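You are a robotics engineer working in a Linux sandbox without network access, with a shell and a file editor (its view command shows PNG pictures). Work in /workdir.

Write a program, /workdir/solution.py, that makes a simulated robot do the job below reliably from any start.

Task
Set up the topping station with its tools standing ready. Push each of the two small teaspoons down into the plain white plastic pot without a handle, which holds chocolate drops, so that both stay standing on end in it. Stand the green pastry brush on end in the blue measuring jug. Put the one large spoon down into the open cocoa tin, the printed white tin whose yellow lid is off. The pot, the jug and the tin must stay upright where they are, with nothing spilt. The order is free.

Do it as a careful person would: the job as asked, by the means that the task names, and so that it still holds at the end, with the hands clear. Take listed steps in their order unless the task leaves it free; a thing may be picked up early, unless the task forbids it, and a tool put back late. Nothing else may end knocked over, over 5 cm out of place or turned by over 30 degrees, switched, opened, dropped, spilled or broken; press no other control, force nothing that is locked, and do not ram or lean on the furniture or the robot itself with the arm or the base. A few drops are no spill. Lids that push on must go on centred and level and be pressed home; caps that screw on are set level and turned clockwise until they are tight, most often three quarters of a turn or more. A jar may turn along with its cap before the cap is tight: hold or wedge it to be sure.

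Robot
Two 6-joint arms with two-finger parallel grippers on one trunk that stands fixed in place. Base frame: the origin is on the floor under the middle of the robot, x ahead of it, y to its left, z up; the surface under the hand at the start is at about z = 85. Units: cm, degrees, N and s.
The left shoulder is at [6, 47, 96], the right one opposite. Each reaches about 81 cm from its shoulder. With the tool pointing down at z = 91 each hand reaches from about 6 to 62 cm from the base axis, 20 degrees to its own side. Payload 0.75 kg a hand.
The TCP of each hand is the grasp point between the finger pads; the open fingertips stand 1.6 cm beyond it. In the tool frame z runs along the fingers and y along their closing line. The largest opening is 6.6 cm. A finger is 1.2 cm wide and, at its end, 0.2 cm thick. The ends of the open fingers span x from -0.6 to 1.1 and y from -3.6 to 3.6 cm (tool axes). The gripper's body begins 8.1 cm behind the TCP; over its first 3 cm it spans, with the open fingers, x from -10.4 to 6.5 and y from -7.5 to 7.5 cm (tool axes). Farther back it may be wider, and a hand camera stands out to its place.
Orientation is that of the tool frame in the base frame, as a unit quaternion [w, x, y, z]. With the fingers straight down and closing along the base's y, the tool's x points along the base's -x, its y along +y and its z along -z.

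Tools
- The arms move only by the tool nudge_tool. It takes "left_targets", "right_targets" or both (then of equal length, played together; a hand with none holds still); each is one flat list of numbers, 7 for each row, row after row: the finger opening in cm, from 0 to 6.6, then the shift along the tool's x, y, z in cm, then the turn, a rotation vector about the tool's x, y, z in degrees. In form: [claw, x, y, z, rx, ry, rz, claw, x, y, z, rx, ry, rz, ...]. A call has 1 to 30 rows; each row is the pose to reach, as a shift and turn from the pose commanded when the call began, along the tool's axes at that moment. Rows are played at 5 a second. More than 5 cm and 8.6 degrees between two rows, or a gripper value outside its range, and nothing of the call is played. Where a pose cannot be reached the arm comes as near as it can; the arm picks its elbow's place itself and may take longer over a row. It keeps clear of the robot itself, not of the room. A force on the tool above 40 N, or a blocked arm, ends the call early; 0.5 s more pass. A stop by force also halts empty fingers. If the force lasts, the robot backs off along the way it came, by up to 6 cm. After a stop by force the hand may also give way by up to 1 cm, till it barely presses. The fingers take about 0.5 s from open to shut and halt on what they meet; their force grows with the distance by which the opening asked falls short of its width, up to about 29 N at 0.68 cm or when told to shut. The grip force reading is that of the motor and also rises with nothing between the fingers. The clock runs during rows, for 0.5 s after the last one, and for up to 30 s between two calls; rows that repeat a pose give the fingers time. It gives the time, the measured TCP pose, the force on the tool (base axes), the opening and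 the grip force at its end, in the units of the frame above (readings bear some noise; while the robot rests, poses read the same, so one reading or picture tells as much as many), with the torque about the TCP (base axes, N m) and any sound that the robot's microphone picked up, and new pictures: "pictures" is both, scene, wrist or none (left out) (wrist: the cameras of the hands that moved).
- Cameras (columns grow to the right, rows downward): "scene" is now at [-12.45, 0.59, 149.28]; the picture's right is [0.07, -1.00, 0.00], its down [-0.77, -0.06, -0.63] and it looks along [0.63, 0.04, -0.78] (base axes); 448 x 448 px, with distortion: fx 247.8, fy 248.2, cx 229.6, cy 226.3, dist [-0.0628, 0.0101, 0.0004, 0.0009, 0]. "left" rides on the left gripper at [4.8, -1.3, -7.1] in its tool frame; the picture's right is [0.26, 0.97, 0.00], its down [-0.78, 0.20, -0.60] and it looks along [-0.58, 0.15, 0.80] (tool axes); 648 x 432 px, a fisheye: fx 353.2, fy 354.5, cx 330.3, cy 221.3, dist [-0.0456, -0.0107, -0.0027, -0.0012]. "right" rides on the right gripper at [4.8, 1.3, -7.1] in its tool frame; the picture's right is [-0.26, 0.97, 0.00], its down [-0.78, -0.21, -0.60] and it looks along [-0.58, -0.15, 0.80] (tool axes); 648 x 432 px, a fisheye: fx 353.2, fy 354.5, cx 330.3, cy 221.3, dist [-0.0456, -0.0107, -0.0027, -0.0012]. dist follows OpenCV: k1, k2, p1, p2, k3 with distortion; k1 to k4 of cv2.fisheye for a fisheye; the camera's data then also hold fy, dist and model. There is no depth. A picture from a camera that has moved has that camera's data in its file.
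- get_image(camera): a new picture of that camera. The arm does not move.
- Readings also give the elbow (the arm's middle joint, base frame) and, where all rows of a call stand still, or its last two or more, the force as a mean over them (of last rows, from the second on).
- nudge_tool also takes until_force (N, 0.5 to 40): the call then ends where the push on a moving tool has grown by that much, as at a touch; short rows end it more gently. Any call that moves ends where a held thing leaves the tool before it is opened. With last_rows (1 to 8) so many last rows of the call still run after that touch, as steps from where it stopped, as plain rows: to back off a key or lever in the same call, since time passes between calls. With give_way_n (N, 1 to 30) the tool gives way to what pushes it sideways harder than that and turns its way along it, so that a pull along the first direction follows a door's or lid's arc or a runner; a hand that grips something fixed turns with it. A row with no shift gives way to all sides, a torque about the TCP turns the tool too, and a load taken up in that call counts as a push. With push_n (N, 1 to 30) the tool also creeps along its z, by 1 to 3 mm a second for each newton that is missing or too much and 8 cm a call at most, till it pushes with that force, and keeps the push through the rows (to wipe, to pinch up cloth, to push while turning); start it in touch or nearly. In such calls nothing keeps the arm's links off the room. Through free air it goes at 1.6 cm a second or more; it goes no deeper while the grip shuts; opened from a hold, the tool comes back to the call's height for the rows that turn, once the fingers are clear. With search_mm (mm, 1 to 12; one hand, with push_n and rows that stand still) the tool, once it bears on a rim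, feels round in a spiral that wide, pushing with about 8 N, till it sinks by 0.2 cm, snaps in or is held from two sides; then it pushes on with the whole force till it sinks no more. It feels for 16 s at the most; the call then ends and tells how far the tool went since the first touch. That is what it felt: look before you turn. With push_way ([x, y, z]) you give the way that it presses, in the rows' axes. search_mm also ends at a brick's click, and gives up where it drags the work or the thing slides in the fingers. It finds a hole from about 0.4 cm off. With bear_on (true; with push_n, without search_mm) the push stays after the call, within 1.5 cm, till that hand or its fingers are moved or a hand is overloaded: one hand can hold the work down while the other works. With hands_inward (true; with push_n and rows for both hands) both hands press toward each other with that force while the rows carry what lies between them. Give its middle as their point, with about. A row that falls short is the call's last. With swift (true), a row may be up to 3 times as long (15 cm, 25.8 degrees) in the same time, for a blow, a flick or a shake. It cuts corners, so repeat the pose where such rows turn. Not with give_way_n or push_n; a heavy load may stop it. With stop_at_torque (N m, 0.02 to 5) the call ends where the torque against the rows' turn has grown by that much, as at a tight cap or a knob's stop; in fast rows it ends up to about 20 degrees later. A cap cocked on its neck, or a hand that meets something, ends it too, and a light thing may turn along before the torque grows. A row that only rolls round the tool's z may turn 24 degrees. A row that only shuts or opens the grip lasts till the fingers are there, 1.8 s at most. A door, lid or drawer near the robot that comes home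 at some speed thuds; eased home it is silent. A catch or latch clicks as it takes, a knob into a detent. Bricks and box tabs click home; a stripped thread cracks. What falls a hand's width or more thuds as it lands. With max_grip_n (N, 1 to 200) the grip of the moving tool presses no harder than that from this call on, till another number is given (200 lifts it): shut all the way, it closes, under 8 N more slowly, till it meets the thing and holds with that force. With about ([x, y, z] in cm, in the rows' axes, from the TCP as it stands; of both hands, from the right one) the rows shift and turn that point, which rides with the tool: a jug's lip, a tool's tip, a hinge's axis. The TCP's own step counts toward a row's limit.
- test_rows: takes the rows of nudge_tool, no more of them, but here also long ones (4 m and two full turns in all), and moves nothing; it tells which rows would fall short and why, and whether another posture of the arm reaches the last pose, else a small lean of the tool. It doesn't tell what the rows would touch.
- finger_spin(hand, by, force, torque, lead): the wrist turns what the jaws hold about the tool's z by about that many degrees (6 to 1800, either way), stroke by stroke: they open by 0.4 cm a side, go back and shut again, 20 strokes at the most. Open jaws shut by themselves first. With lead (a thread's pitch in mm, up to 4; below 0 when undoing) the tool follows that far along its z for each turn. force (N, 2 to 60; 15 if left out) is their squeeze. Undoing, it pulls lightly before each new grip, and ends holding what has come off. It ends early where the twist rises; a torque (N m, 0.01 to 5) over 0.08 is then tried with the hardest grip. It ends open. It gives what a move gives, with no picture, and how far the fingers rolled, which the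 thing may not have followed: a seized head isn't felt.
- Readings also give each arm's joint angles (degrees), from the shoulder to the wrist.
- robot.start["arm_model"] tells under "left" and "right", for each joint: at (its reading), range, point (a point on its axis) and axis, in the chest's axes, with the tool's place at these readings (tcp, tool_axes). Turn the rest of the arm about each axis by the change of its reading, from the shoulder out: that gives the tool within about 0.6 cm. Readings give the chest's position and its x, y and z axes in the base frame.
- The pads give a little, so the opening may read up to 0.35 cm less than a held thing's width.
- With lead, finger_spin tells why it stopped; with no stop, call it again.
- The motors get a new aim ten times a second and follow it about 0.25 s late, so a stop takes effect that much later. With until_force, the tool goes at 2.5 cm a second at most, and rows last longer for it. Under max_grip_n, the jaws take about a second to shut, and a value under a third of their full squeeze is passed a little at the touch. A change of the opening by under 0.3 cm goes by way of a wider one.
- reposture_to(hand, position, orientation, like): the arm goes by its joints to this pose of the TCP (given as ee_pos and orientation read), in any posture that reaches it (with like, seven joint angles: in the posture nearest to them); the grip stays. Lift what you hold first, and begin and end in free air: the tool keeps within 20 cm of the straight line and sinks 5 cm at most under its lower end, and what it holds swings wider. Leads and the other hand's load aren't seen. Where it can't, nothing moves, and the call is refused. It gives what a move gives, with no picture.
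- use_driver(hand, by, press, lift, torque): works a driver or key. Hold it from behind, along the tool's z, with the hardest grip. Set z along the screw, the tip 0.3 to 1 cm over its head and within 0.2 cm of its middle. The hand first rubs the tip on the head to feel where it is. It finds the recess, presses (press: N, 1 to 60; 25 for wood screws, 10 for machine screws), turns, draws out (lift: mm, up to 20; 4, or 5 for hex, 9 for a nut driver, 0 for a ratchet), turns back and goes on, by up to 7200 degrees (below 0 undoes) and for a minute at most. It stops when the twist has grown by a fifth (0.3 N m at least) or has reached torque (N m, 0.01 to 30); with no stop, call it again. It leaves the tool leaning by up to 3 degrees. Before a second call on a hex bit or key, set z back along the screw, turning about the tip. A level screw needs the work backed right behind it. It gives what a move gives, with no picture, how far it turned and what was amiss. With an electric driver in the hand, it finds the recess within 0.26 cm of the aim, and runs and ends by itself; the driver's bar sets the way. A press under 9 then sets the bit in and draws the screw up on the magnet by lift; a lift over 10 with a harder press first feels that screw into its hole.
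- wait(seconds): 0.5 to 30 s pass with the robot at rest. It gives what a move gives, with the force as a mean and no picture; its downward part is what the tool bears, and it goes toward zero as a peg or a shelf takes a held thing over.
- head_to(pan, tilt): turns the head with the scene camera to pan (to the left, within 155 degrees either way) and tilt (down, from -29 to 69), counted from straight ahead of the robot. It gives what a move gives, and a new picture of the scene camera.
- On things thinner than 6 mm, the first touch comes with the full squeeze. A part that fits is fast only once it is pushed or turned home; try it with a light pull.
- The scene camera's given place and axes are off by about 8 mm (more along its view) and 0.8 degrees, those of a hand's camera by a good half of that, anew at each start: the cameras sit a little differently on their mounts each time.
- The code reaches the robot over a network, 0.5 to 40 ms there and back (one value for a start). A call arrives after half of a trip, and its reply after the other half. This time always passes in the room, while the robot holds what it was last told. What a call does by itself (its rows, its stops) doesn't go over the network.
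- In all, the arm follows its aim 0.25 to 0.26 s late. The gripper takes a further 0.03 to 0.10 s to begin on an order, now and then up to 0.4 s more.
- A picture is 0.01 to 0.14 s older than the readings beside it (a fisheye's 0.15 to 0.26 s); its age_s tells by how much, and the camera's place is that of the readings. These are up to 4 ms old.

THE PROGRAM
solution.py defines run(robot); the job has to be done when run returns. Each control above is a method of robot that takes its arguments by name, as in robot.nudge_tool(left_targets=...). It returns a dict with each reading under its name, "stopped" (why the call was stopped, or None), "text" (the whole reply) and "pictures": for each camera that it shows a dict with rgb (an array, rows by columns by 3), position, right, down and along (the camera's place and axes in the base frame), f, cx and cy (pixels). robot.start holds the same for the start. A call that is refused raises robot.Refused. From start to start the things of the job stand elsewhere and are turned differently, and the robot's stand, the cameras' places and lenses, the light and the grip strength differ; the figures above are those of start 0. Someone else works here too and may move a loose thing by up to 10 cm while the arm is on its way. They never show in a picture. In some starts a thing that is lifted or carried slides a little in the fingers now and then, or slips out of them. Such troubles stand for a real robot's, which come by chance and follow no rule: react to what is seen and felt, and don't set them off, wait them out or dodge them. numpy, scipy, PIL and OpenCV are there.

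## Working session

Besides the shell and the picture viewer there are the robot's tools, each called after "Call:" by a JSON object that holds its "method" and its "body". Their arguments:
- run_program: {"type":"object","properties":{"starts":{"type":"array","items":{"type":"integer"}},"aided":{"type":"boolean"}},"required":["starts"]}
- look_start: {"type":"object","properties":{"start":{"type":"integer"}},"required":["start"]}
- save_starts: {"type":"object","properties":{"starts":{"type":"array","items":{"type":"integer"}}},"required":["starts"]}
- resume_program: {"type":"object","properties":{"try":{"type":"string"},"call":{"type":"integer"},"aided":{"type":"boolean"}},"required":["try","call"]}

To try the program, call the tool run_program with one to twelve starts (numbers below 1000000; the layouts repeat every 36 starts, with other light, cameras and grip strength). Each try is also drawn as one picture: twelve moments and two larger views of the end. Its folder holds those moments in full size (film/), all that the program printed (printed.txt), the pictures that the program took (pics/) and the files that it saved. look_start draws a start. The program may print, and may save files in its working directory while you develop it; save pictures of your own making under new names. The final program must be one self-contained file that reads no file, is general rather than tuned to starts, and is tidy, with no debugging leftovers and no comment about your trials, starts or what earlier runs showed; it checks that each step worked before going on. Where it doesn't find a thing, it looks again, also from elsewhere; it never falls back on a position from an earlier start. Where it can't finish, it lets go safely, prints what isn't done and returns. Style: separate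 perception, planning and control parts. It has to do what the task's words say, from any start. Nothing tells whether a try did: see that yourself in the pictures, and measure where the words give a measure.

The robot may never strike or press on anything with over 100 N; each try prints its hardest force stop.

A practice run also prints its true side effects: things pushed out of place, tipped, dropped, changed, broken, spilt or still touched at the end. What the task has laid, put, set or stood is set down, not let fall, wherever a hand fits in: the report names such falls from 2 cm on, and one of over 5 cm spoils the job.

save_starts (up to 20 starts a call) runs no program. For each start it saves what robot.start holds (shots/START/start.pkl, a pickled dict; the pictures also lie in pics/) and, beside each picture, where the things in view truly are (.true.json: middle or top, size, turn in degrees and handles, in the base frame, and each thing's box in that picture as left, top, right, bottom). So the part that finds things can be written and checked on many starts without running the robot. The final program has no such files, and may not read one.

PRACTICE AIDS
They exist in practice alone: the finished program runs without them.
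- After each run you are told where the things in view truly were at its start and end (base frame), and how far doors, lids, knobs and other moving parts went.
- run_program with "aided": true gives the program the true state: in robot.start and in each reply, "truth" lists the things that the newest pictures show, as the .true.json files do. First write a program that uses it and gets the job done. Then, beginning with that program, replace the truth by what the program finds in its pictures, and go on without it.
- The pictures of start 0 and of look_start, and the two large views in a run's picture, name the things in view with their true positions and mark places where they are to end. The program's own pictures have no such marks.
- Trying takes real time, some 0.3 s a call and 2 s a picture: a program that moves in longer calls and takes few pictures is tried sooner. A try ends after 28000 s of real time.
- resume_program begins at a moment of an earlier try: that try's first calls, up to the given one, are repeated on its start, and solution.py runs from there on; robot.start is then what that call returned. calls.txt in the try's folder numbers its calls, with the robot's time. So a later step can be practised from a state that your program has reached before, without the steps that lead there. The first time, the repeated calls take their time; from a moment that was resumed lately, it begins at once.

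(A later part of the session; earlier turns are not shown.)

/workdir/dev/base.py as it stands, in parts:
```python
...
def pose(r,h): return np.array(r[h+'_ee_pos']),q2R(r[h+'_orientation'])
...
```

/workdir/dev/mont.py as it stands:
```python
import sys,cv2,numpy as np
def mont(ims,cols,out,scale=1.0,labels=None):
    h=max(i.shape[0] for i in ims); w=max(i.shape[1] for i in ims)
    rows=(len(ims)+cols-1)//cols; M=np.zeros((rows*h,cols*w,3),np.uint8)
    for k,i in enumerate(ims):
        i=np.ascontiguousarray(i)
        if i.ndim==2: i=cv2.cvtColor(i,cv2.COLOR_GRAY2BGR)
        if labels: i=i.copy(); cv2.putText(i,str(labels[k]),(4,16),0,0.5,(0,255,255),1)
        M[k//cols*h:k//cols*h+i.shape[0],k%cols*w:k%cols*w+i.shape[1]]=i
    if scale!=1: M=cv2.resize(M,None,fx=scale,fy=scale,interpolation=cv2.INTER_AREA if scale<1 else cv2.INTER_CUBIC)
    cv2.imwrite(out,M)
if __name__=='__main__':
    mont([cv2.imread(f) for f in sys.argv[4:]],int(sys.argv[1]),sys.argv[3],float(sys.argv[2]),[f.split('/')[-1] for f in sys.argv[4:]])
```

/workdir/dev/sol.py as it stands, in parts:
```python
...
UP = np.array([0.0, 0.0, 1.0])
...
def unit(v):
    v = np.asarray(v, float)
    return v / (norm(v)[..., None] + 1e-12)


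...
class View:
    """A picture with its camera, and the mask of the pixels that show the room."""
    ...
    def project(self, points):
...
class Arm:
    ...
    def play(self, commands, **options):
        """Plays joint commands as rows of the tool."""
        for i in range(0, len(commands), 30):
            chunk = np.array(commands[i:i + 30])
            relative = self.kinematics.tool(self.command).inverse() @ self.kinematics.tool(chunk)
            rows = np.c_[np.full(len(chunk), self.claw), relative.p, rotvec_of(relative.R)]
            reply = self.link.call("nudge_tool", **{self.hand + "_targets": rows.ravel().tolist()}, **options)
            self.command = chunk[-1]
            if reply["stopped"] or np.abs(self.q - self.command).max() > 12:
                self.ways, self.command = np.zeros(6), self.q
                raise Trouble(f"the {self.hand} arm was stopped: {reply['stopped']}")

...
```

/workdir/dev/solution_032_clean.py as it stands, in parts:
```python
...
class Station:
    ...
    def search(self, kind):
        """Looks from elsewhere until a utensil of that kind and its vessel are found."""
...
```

Call:
{"method": "run_program", "body": {"starts": [29343,26665,72584,13961,28597]}}

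```text
start 29343: the program ran to its end; ended at 551 s after 341 calls; force stops 0; side effects: none; picture: runs/032_start29343/film.png
truly, at the start (base frame, cm): teaspoon middle [45.8, -21.1, 85.7], turned 172.0 degrees; chocolate drop pot middle [71.1, -15.8, 90.5], turned 75.0 degrees; teaspoon middle [31.0, -14.2, 85.7], turned -127.0 degrees; pastry brush middle [33.8, -36.3, 85.5], turned -175.0 degrees; measuring jug middle [61.2, -36.9, 92.2], turned 34.0 degrees; spoon middle [28.4, 14.7, 85.9], turned -58.0 degrees; cocoa tin middle [45.1, -0.1, 91.3], turned -71.0 degrees
truly, at the end (base frame, cm): chocolate drop pot middle [71.1, -16.0, 90.5], turned 76.0 degrees; pastry brush middle [57.2, -40.9, 95.7], turned 31.0 degrees; measuring jug middle [61.2, -36.9, 92.2], turned 34.0 degrees; spoon middle [47.2, -2.3, 95.9], turned 125.0 degrees; cocoa tin middle [45.1, -0.2, 91.3], turned -71.0 degrees
teaspoon: the teaspoon is not in the hand
The topping station is set up.

start 26665: the program ran to its end; ended at 555 s after 332 calls; force stops 0; side effects: none; picture: runs/032_start26665/film.png
truly, at the start (base frame, cm): teaspoon middle [43.7, 9.7, 85.7], turned 46.0 degrees; chocolate drop pot middle [69.4, 15.4, 90.5], turned 126.0 degrees; teaspoon middle [29.1, 14.9, 85.7], turned 16.0 degrees; pastry brush middle [39.6, -16.8, 85.5], turned -87.0 degrees; measuring jug middle [59.0, -4.8, 92.2], turned 3.0 degrees; spoon middle [38.2, 38.6, 85.9], turned -120.0 degrees; cocoa tin middle [49.7, 21.7, 91.3], turned -94.0 degrees; shallow steel basin middle [39.4, -66.7, 87.7], turned -90.0 degrees; tapered steel bowl middle [57.1, -48.0, 88.0], turned -90.0 degrees
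truly, at the end (base frame, cm): chocolate drop pot middle [70.0, 16.5, 90.5], turned 124.0 degrees; pastry brush middle [55.3, -8.6, 95.7], turned 59.0 degrees; measuring jug middle [59.0, -4.8, 92.2], turned 3.0 degrees; spoon middle [51.0, 21.2, 94.9], turned 154.0 degrees; cocoa tin middle [49.7, 21.7, 91.3], turned -94.0 degrees; shallow steel basin middle [39.4, -66.7, 87.7], turned -90.0 degrees
teaspoon: it does not go in
Not confirmed: a teaspoon was let go in the pot, but not seen standing.

start 72584: the program ran to its end; ended at 391 s after 233 calls; force stops 0; side effects: none; picture: runs/032_start72584/film.png
truly, at the start (base frame, cm): teaspoon middle [48.9, 12.7, 85.7], turned -111.0 degrees; chocolate drop pot middle [68.3, 14.5, 90.5], turned -120.0 degrees; teaspoon middle [42.0, 26.4, 85.7], turned -9.0 degrees; pastry brush middle [31.4, -13.5, 85.5], turned 58.0 degrees; measuring jug middle [69.0, -9.0, 92.2], turned 25.0 degrees; spoon middle [37.7, 43.0, 85.9], turned 103.0 degrees; cocoa tin middle [60.2, 34.7, 91.3], turned 5.0 degrees; shallow steel basin middle [39.4, -66.7, 87.7], turned -90.0 degrees; tapered steel bowl middle [57.1, -48.0, 88.0], turned -90.0 degrees
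truly, at the end (base frame, cm): chocolate drop pot middle [68.4, 14.5, 90.5], turned -120.0 degrees; teaspoon middle [71.2, 16.9, 92.3], turned -161.0 degrees; pastry brush middle [65.4, -13.2, 95.7], turned 55.0 degrees; measuring jug middle [69.0, -9.0, 92.2], turned 25.0 degrees; spoon middle [60.7, 33.9, 94.8], turned 102.0 degrees; cocoa tin middle [60.2, 34.7, 91.3], turned 5.0 degrees; shallow steel basin middle [39.4, -66.7, 87.7], turned -90.0 degrees
The topping station is set up.

start 13961: the program ran to its end; ended at 726 s after 440 calls; force stops 1, the hardest at 40 N; side effects: none; picture: runs/032_start13961/film.png
truly, at the start (base frame, cm): teaspoon middle [46.2, -15.1, 85.7], turned 93.0 degrees; chocolate drop pot middle [64.4, -9.1, 90.5], turned -124.0 degrees; teaspoon middle [34.5, -13.8, 85.7], turned 40.0 degrees; pastry brush middle [35.0, -33.5, 85.5], turned -68.0 degrees; measuring jug middle [65.4, -27.5, 92.2], turned 82.0 degrees; spoon middle [48.0, 22.1, 85.9], turned -148.0 degrees; cocoa tin middle [68.1, 7.1, 91.3], turned -130.0 degrees
truly, at the end (base frame, cm): teaspoon middle [64.4, -6.6, 90.9], turned -179.0 degrees; chocolate drop pot middle [63.9, -7.3, 90.5], turned -120.0 degrees; teaspoon middle [62.4, -3.3, 92.6], turned -77.0 degrees; pastry brush middle [68.5, -26.7, 95.7], turned -135.0 degrees; measuring jug middle [65.4, -27.4, 92.2], turned 82.0 degrees; spoon middle [67.9, 8.6, 94.8], turned -73.0 degrees; cocoa tin middle [68.1, 7.1, 91.3], turned -130.0 degrees
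teaspoon: the teaspoon cannot be stood up as it is held
teaspoon: the right arm was stopped: stopped in row 14 (right hand): the force on the tool passed its limit at 40 N (the readings are from after the stop); the commanded pose is now the measured one
spoon: the fingers do not get around the spoon
The topping station is set up.

start 28597: the program ran to its end; ended at 498 s after 305 calls; force stops 0; side effects: none; picture: runs/032_start28597/film.png
truly, at the start (base frame, cm): teaspoon middle [41.8, -18.9, 85.7], turned 121.0 degrees; chocolate drop pot middle [58.3, -19.3, 90.5], turned -12.0 degrees; teaspoon middle [31.7, -5.6, 85.7], turned 89.0 degrees; pastry brush middle [37.5, -45.6, 85.5], turned -76.0 degrees; measuring jug middle [69.9, -37.2, 92.2], turned 29.0 degrees; spoon middle [44.9, 6.6, 85.9], turned 52.0 degrees; cocoa tin middle [59.5, -5.4, 91.3], turned -112.0 degrees
truly, at the end (base frame, cm): teaspoon middle [58.1, -16.1, 92.0], turned -107.0 degrees; chocolate drop pot middle [58.3, -19.3, 90.5], turned -12.0 degrees; teaspoon middle [62.0, -18.3, 92.2], turned -169.0 degrees; pastry brush middle [64.4, -40.0, 95.7], turned 23.0 degrees; measuring jug middle [69.9, -37.2, 92.2], turned 29.0 degrees; spoon middle [57.8, -5.8, 95.0], turned 37.0 degrees; cocoa tin middle [59.5, -5.4, 91.3], turned -112.0 degrees
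teaspoon: the teaspoon is no longer under the hand
The topping station is set up.
```

```bash
cd /workdir/dev; rm -f m.png; N=7 timeout 200 python3 chk.py 032 29343:71.1,-16 26665:70,16.5 72584:68.4,14.5 13961:63.9,-7.3 28597:58.3,-19.3; for s in 26665 13961; do ls ../runs/032_start$s/pics | grep png | tr '\n' ' '; echo; done
```

```text
000_left.png 000_right.png 000_scene.png 001_scene.png 005_scene.png 008_left.png 012_left.png 015_left.png 026_left.png 033_right.png 037_right.png 038_scene.png 040_right.png 041_scene.png 043_right.png 044_scene.png 048_right.png 049_scene.png 077_right.png 083_scene.png 084_scene.png 087_left.png 089_left.png 093_left.png 103_left.png 110_right.png 114_right.png 115_scene.png 117_right.png 118_scene.png 120_right.png 121_scene.png 123_right.png 124_scene.png 178_scene.png 180_left.png 182_left.png 186_left.png 198_left.png 204_right.png 208_right.png 209_scene.png 211_right.png 212_scene.png 214_right.png 215_scene.png 239_right.png 244_scene.png 246_right.png 248_right.png 251_right.png 261_right.png 266_left.png 270_left.png 271_scene.png 300_left.png 305_scene.png 307_left.png 309_left.png 312_left.png 324_left.png 329_right.png 333_right.png 334_scene.png 337_right.png 338_scene.png 366_right.png 370_scene.png 
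000_left.png 000_right.png 000_scene.png 001_scene.png 005_scene.png 008_right.png 011_right.png 014_right.png 018_right.png 021_right.png 033_right.png 060_scene.png 063_right.png 066_right.png 070_right.png 083_right.png 090_left.png 095_left.png 096_scene.png 099_left.png 100_scene.png 129_left.png 135_scene.png 137_right.png 140_right.png 143_right.png 155_right.png 161_left.png 164_left.png 165_scene.png 167_left.png 168_scene.png 200_scene.png 202_right.png 204_right.png 209_right.png 219_right.png 226_left.png 229_left.png 230_scene.png 233_left.png 234_scene.png 263_left.png 269_scene.png 271_left.png 273_left.png 276_left.png 282_left.png 297_left.png 307_left.png 313_scene.png 315_left.png 317_left.png 322_left.png 333_left.png 355_scene.png 357_left.png 359_left.png 362_left.png 373_left.png 379_right.png 382_right.png 383_scene.png 385_right.png 386_scene.png 388_right.png 389_scene.png 416_right.png 421_scene.png 423_right.png 425_right.png 428_right.png 438_right.png 444_left.png 447_left.png 448_scene.png 450_left.png 451_scene.png 475_left.png 480_scene.png 481_scene.png /workdir/dev/chk.py:11: RuntimeWarning: invalid value encountered in divide
  return np.ascontiguousarray((255*np.clip(im/np.percentile(im,99.5),0,1)**0.85).astype(np.uint8)),im
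/workdir/dev/chk.py:11: RuntimeWarning: invalid value encountered in cast
  return np.ascontiguousarray((255*np.clip(im/np.percentile(im,99.5),0,1)**0.85).astype(np.uint8)),im
```

View /workdir/dev/m.png

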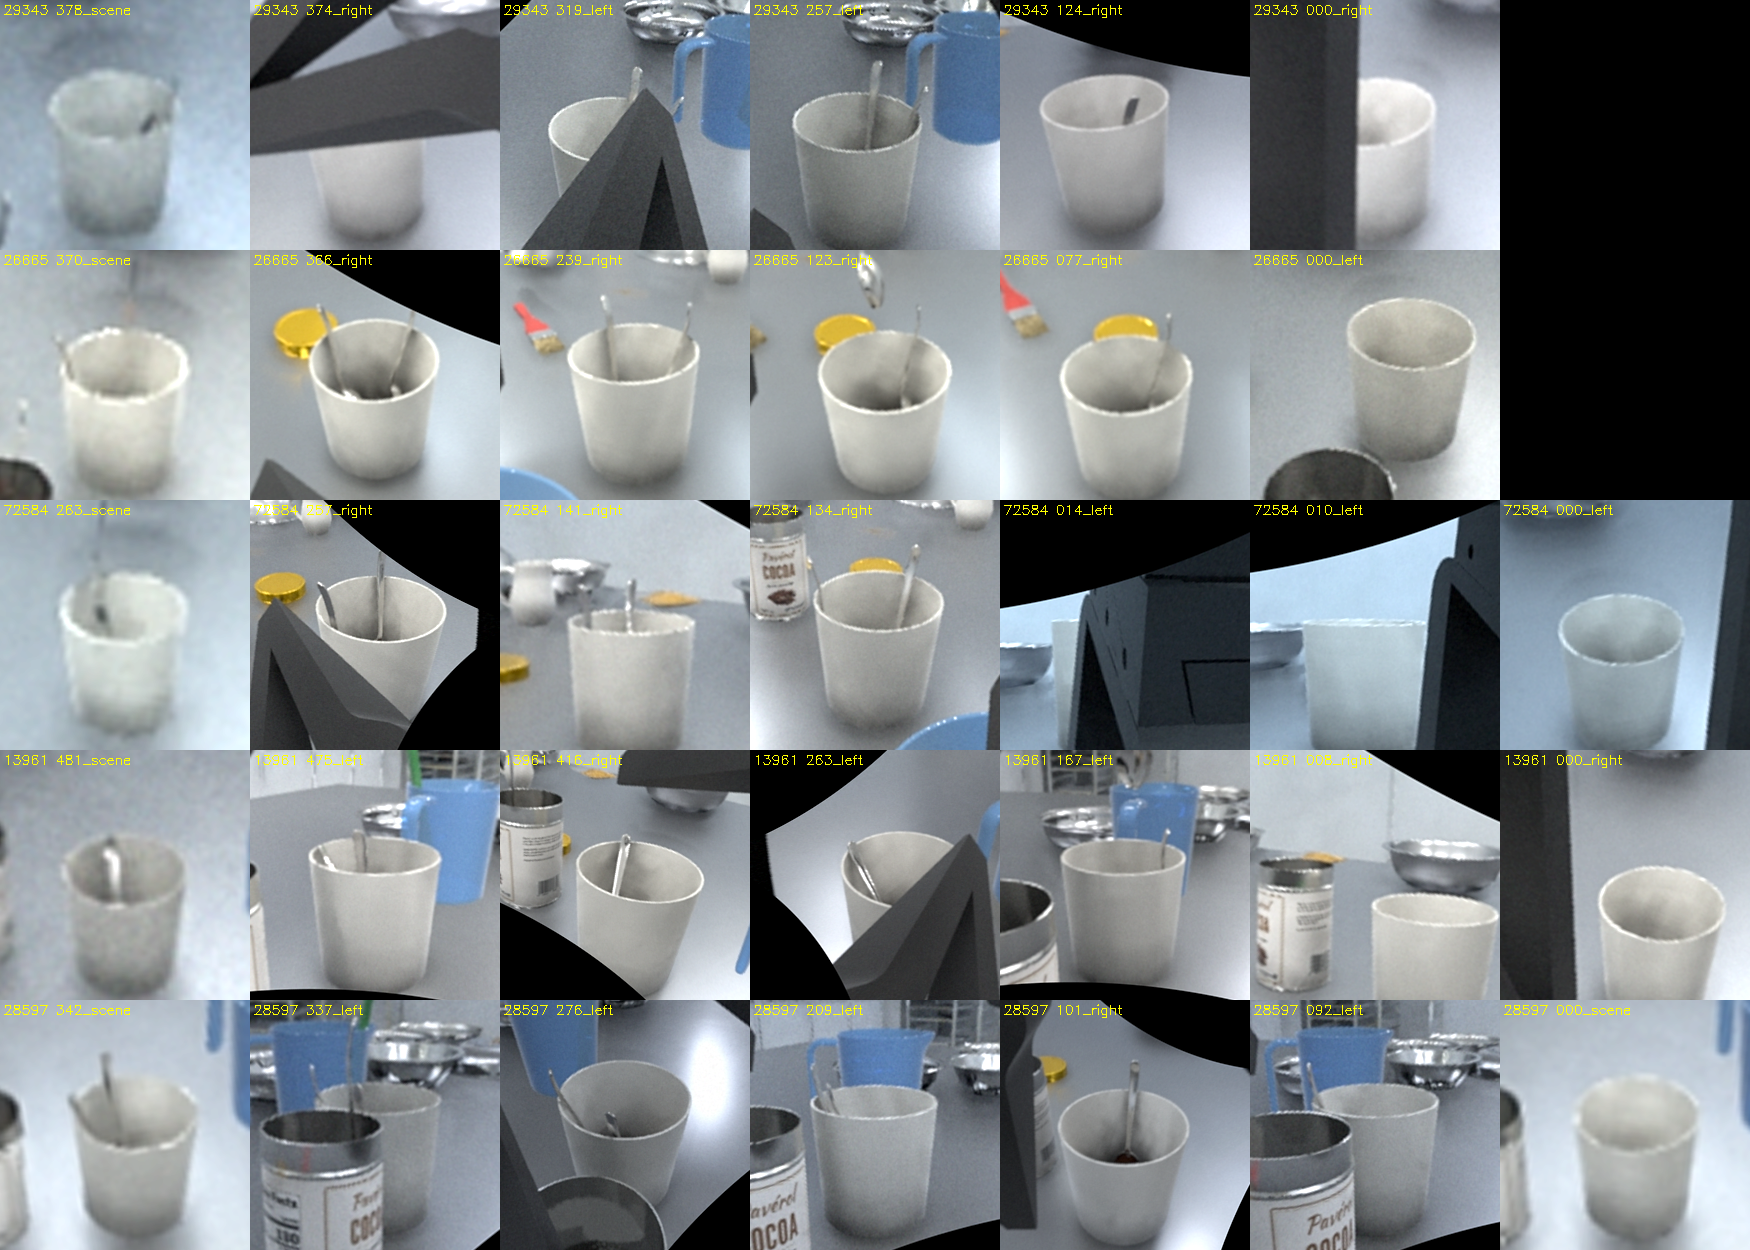

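```bash
cd /workdir/dev; cat > t_m5.py <<'EOF'
from tools import *
from PIL import Image
def load(j):
    d=json.load(open(j)); d['rgb']=np.array(Image.open(j[:-5]+'.png').convert('RGB')); return View(d)
ims=[]
for n in ('099_left','129_left','135_scene','161_left','164_left','167_left','168_scene','200_scene','226_left','229_left','230_scene','233_left','234_scene','263_left','269_scene'):
    v=load(f'/workdir/runs/032_start13961/pics/{n}.json'); c=np.array([64,-9,101.]); z=unit(c-v.pose.p); r=unit(np.cross(z,UP)); d=np.cross(z,r); t=np.linspace(-19,19,480)
    uv=v.project(c+t[None,60:-60,None]*r+t[:,None,None]*d).astype(np.float32)
    im=cv2.remap(v.rgb[...,::-1],uv[...,0],uv[...,1],cv2.INTER_CUBIC).astype(float)
    im=np.ascontiguousarray((255*np.clip(im/np.percentile(im,99.5),0,1)**0.85).astype(np.uint8)); cv2.putText(im,n,(3,14),0,0.45,(0,255,255),1); ims.append(im)
cv2.imwrite('m.png',np.vstack([np.hstack(ims[i:i+5]) for i in (0,5,10)]))
EOF
rm -f m.png; python3 t_m5.py; awk '$1>138 && $1<245' ../runs/032_start13961/calls.txt | sed 's/nudge_tool/n/' | tr '\n' ';'; ls ../runs/032_start13961/film
```

```text
139 268.1 s n;140 268.1 s get_image;141 268.1 s get_image;142 274.3 s n;143 278.9 s n;144 285.6 s n;145 287.5 s n;146 288.4 s n;147 289.4 s n;148 290.3 s n;149 291.2 s n;150 292.1 s n;151 293.1 s n;152 294.0 s n;153 294.9 s n;154 295.8 s n;155 296.8 s n;156 297.7 s n;157 298.6 s n;158 299.6 s n;159 300.5 s n;160 301.4 s n;161 302.3 s n;162 303.3 s n;163 304.2 s n;164 305.1 s n;165 305.9 s n;166 307.0 s n;167 309.5 s n;168 311.2 s n;169 315.6 s n;170 316.7 s n;171 316.7 s get_image;172 325.1 s n;173 325.1 s get_image;174 332.0 s n;175 332.0 s get_image;176 334.0 s n;177 335.0 s n;178 336.6 s n;179 336.6 s get_image;180 338.3 s n;181 339.4 s n;182 340.3 s n;183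 341.3 s n;184 342.2 s n;185 343.1 s n;186 344.1 s n;187 345.0 s n;188 345.7 s n;189 345.7 s get_image;190 347.0 s n;191 348.3 s n;192 350.5 s n;193 359.3 s n;194 360.4 s n;195 360.4 s get_image;196 368.3 s n;197 371.7 s n;198 371.7 s get_image;199 371.8 s get_image;200 374.2 s n;201 375.4 s n;202 375.4 s get_image;203 375.5 s get_image;204 377.7 s n;205 378.8 s n;206 380.0 s n;207 381.1 s n;208 382.0 s n;209 382.9 s n;210 383.9 s n;211 384.8 s n;212 385.7 s n;213 386.7 s n;214 390.4 s n;215 391.5 s n;216 392.6 s n;217 393.8 s n;218 394.7 s n;219 395.6 s n;220 396.6 s n;221 397.5 s n;222 398.4 s n;223 399.3 s n;224 400.3 s n;225 401.2 s n;226 402.1 s n;227 402.9 s n;228 404.0 s n;229 405.1 s n;230 407.9 s n;231 407.9 s get_image;232 414.6 s n;233 415.9 s n;234 421.7 s n;235 422.8 s n;236 422.8 s get_image;237 430.7 s n;238 430.7 s get_image;239 435.0 s n;240 435.0 s get_image;241 437.2 s n;242 438.4 s n;243 438.4 s get_image;244 440.4 s n;00_0s.png
01_46s.png
02_84s.png
03_144s.png
04_212s.png
05_286s.png
06_422s.png
07_503s.png
08_586s.png
09_635s.png
10_686s.png
11_726s.png
```

View /workdir/dev/m.png

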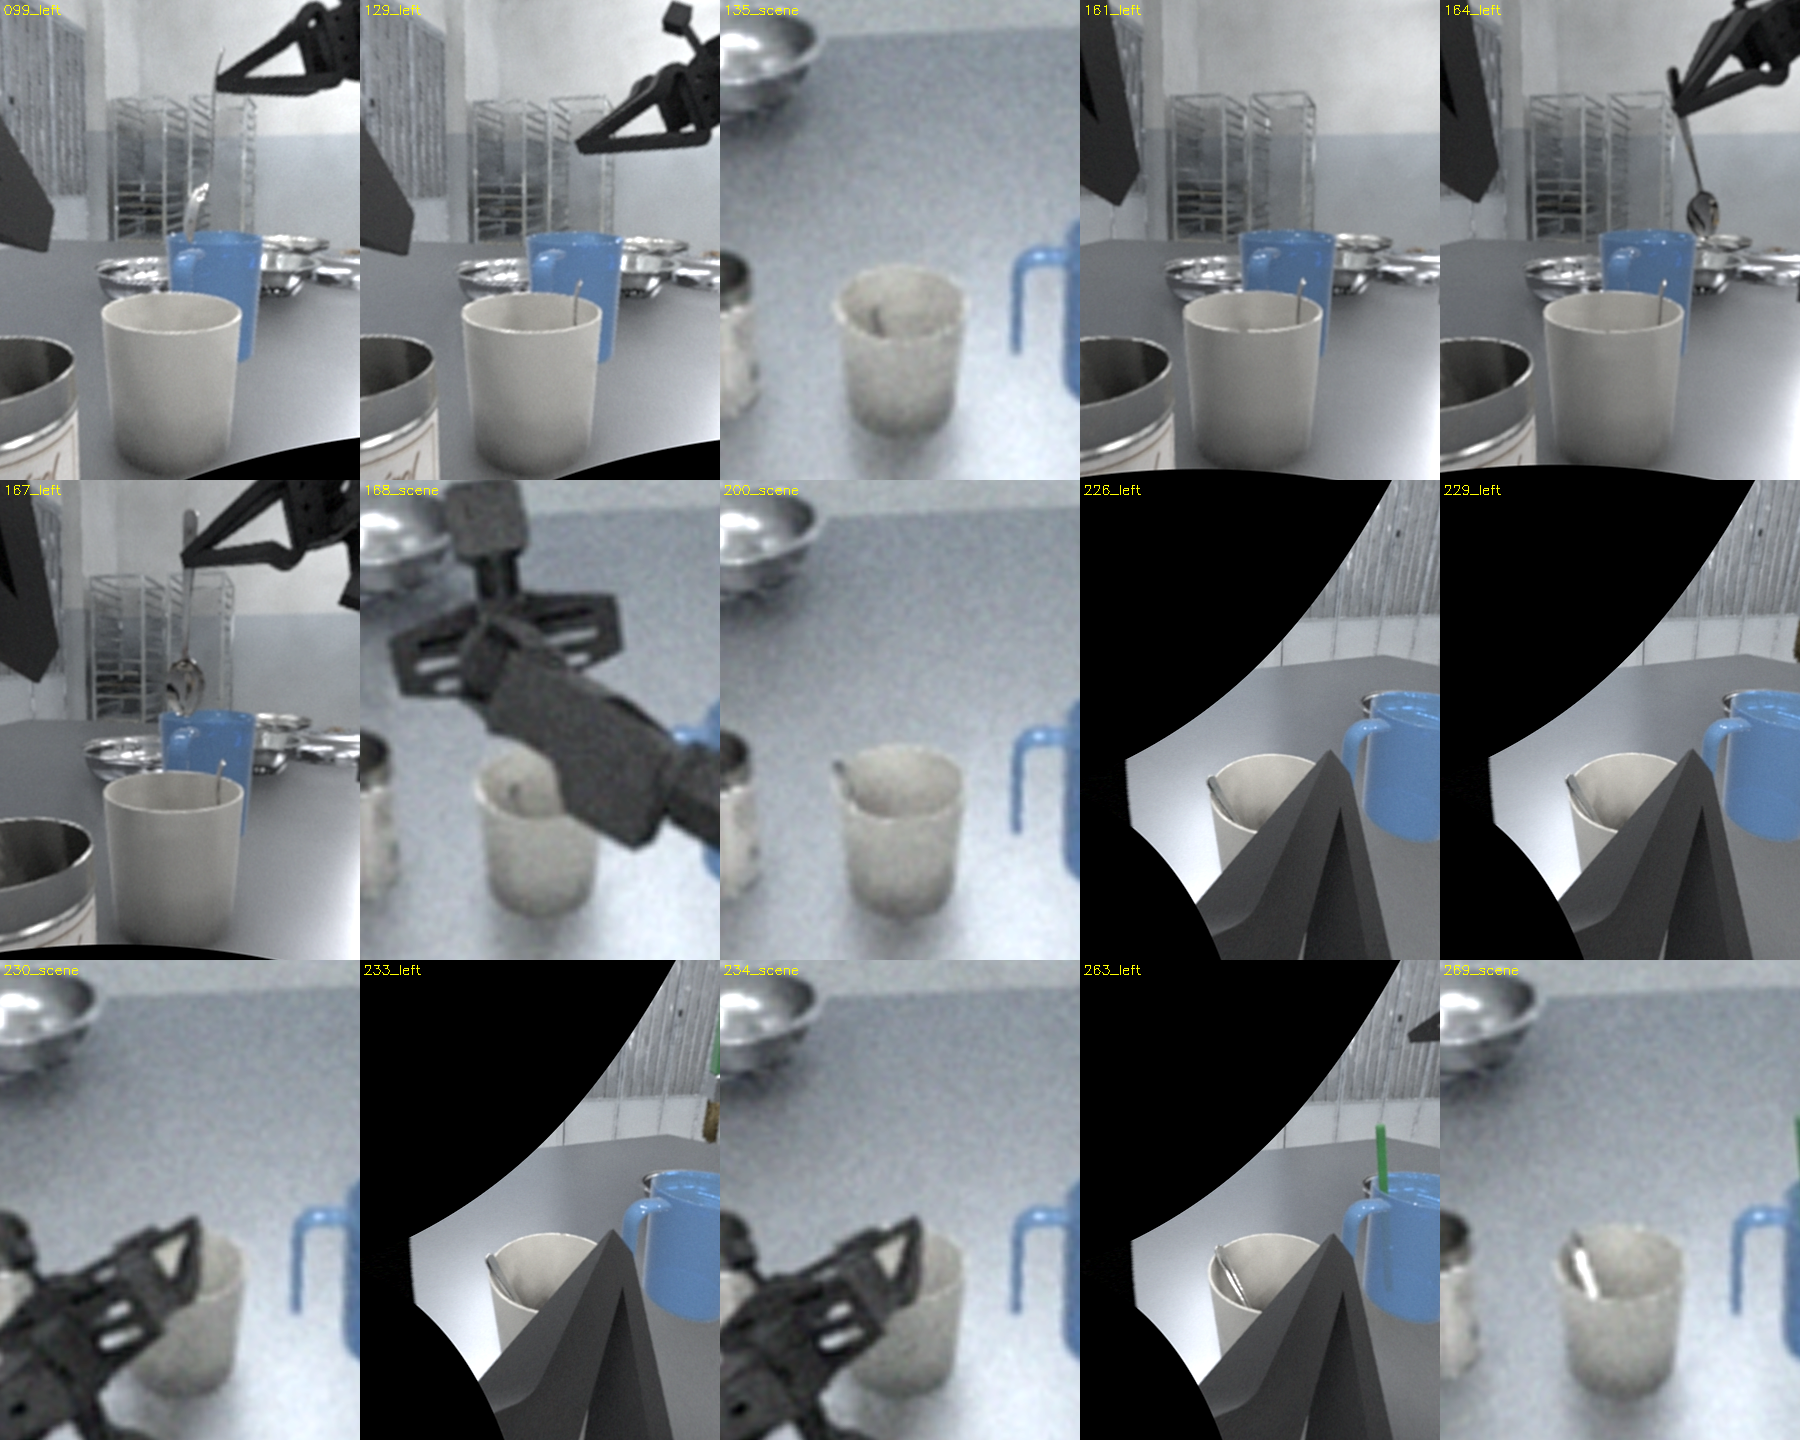

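```bash
cd /workdir; python3 - <<'EOF'
import ast,re,collections,tokenize,io
s=open('solution.py').read(); t=ast.parse(s)
names=collections.Counter(k.string for k in tokenize.generate_tokens(io.StringIO(s).readline) if k.type==tokenize.NAME)
print('once:',[n for n,c in names.items() if c==1 and re.search(r'(def|class|import) +'+n+r'\b|^\s*(self\.)?'+n+r' *[:=]',s,re.M)])
for f in ast.walk(t):
    if isinstance(f,ast.FunctionDef):
        st={n.id for n in ast.walk(f) if isinstance(n,ast.Name) and isinstance(n.ctx,ast.Store)}|{a.arg for a in f.args.args}
        ld={n.id for n in ast.walk(f) if isinstance(n,ast.Name) and isinstance(n.ctx,ast.Load)}
        if st-ld-{'_','self'}: print(f.name,st-ld-{'_','self'})
print([l for l in s.splitlines() if re.search(r'trial|debug|earlier run|start \d|TODO|truth|pickle|open\(',l,re.I)])
print(max(map(len,s.splitlines())),len(s.splitlines()))
EOF
grep -n "print(" solution.py; cmp solution.py dev/solution_032_clean.py && echo same
```

```text
once: ['numpy', '__matmul__', '__getitem__', 'interpolation', 'finally', 'run']
liking {'q'}
[]
120 2291
2173:                print(f"{kind.name}: {trouble}")
2281:                print(f"clearing the hands: {trouble}")
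2287:        print("\n".join(notes) or "The topping station is set up.")
same
```

Call:
{"method": "run_program", "body": {"starts": [10864,13537,25432,62924,52220]}}

```text
start 10864: the program ran to its end; ended at 625 s after 374 calls; force stops 0; side effects: none; picture: runs/033_start10864/film.png
truly, at the start (base frame, cm): teaspoon middle [27.5, 0.8, 85.7], turned 97.0 degrees; chocolate drop pot middle [68.4, 8.0, 90.5], turned -37.0 degrees; teaspoon middle [42.0, 6.0, 85.7], turned 88.0 degrees; pastry brush middle [31.9, -16.9, 85.5], turned 135.0 degrees; measuring jug middle [61.8, -15.6, 92.2], turned -2.0 degrees; spoon middle [32.5, 24.3, 85.9], turned -157.0 degrees; cocoa tin middle [49.3, 23.8, 91.3], turned -104.0 degrees; tapered steel bowl middle [57.1, -58.0, 88.0], turned -90.0 degrees; shallow steel basin middle [39.4, -76.7, 87.7], turned -90.0 degrees
truly, at the end (base frame, cm): chocolate drop pot middle [68.6, 7.9, 90.5], turned -37.0 degrees; pastry brush middle [58.1, -19.0, 95.7], turned 65.0 degrees; measuring jug middle [61.8, -15.6, 92.2], turned -2.0 degrees; spoon middle [48.9, 22.9, 94.7], turned 66.0 degrees; cocoa tin middle [49.3, 23.8, 91.3], turned -104.0 degrees
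The topping station is set up.

start 13537: the program ran to its end; ended at 446 s after 273 calls; force stops 0; side effects: none; picture: runs/033_start13537/film.png
truly, at the start (base frame, cm): teaspoon middle [37.0, 2.7, 85.7], turned -115.0 degrees; chocolate drop pot middle [58.8, -6.2, 90.5], turned -150.0 degrees; teaspoon middle [29.0, -1.0, 85.7], turned 96.0 degrees; pastry brush middle [27.0, -27.2, 85.5], turned -100.0 degrees; measuring jug middle [52.4, -27.8, 92.2], turned 134.0 degrees; spoon middle [34.8, 22.9, 85.9], turned 60.0 degrees; cocoa tin middle [54.8, 7.2, 91.3], turned 13.0 degrees
truly, at the end (base frame, cm): chocolate drop pot middle [58.8, -6.2, 90.5], turned -150.0 degrees; teaspoon middle [62.4, -5.0, 92.2], turned -159.0 degrees; pastry brush middle [56.0, -26.0, 95.5], turned -132.0 degrees; measuring jug middle [52.4, -27.8, 92.2], turned 134.0 degrees; spoon middle [54.9, 6.2, 94.9], turned 75.0 degrees; cocoa tin middle [54.8, 7.2, 91.3], turned 13.0 degrees
The topping station is set up.

start 25432: the program ran to its end; ended at 468 s after 283 calls; force stops 0; side effects: none; picture: runs/033_start25432/film.png
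truly, at the start (base frame, cm): teaspoon middle [33.0, -8.9, 85.7], turned 1.0 degrees; chocolate drop pot middle [57.5, 3.7, 90.5], turned -28.0 degrees; teaspoon middle [41.2, -0.6, 85.7], turned -157.0 degrees; pastry brush middle [37.5, -26.6, 85.5], turned 123.0 degrees; measuring jug middle [71.6, -20.0, 92.2], turned -43.0 degrees; spoon middle [35.1, 27.2, 85.9], turned 88.0 degrees; cocoa tin middle [52.4, 19.9, 91.3], turned 154.0 degrees; pastry brush middle [62.0, 38.6, 85.5], turned -78.0 degrees
truly, at the end (base frame, cm): chocolate drop pot middle [57.4, 3.7, 90.5], turned -30.0 degrees; pastry brush middle [67.0, -21.7, 95.7], turned 40.0 degrees; measuring jug middle [71.6, -20.0, 92.2], turned -43.0 degrees; spoon middle [53.0, 19.3, 94.9], turned 94.0 degrees; cocoa tin middle [52.4, 19.9, 91.3], turned 154.0 degrees
The topping station is set up.

start 62924: the program ran to its end; ended at 502 s after 308 calls; force stops 1, the hardest at 40 N; side effects: none; picture: runs/033_start62924/film.png
truly, at the start (base frame, cm): teaspoon middle [42.7, -11.3, 85.7], turned 41.0 degrees; chocolate drop pot middle [62.2, -9.2, 90.5], turned 9.0 degrees; teaspoon middle [29.0, 0.4, 85.7], turned 108.0 degrees; pastry brush middle [32.8, -39.1, 85.5], turned 1.0 degrees; measuring jug middle [61.3, -32.0, 92.2], turned -168.0 degrees; spoon middle [39.5, 20.6, 85.9], turned 13.0 degrees; cocoa tin middle [51.5, 5.5, 91.3], turned -8.0 degrees
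truly, at the end (base frame, cm): chocolate drop pot middle [62.0, -8.9, 90.5], turned 12.0 degrees; teaspoon middle [64.5, -5.7, 92.3], turned -113.0 degrees; pastry brush middle [59.2, -34.1, 95.7], turned 44.0 degrees; measuring jug middle [61.2, -32.1, 92.2], turned -169.0 degrees; spoon middle [52.6, 5.3, 94.9], turned 126.0 degrees; cocoa tin middle [51.5, 5.5, 91.3], turned -8.0 degrees
teaspoon: the right arm was stopped: stopped in row 3 (right hand): the force on the tool passed its limit at 40 N (the readings are from after the stop); the commanded pose is now the measured one
The topping station is set up.

start 52220: the program ran to its end; ended at 381 s after 233 calls; force stops 0; side effects: none; picture: runs/033_start52220/film.png
truly, at the start (base frame, cm): teaspoon middle [49.9, -14.2, 85.7], turned 113.0 degrees; chocolate drop pot middle [68.3, -15.7, 90.5], turned 145.0 degrees; teaspoon middle [31.3, -14.6, 85.7], turned 154.0 degrees; pastry brush middle [32.0, -37.6, 85.5], turned 115.0 degrees; measuring jug middle [62.1, -39.2, 92.2], turned 28.0 degrees; spoon middle [28.4, 10.1, 85.9], turned 95.0 degrees; cocoa tin middle [52.2, 3.3, 91.3], turned -26.0 degrees
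truly, at the end (base frame, cm): chocolate drop pot middle [68.5, -15.6, 90.5], turned 144.0 degrees; teaspoon middle [72.0, -13.4, 92.4], turned -96.0 degrees; pastry brush middle [63.7, -37.2, 95.5], turned -140.0 degrees; measuring jug middle [62.1, -39.2, 92.2], turned 28.0 degrees; spoon middle [52.5, 2.5, 94.8], turned 98.0 degrees; cocoa tin middle [52.2, 3.3, 91.3], turned -26.0 degrees
The topping station is set up.
```

```bash
cd /workdir/dev; rm -f m.png; N=7 timeout 200 python3 chk.py 033 10864:68.6,7.9 13537:58.8,-6.2 25432:57.4,3.7 62924:62,-8.9 52220:68.5,-15.6 2>/dev/null; cmp ../solution.py solution_032_clean.py && echo same
```

```text
same
```

View /workdir/dev/m.png

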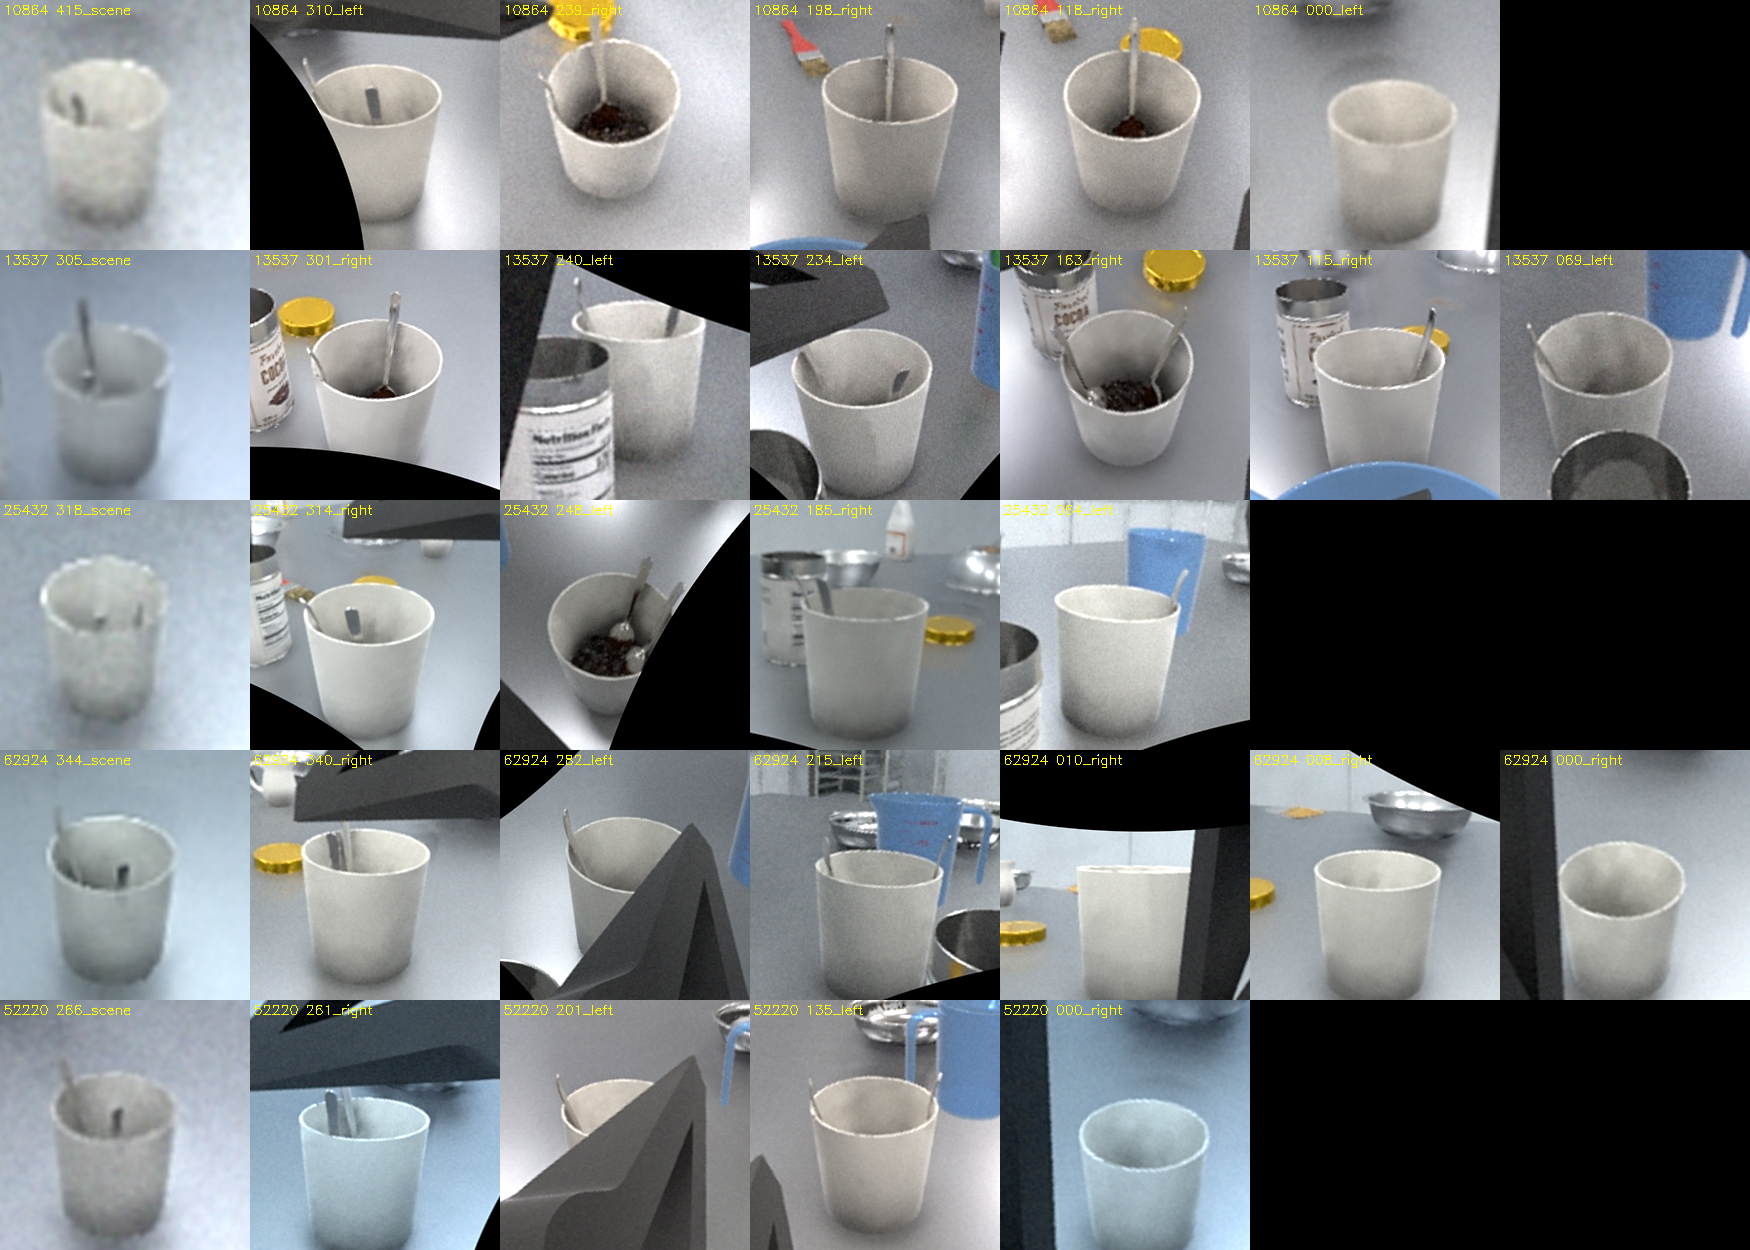

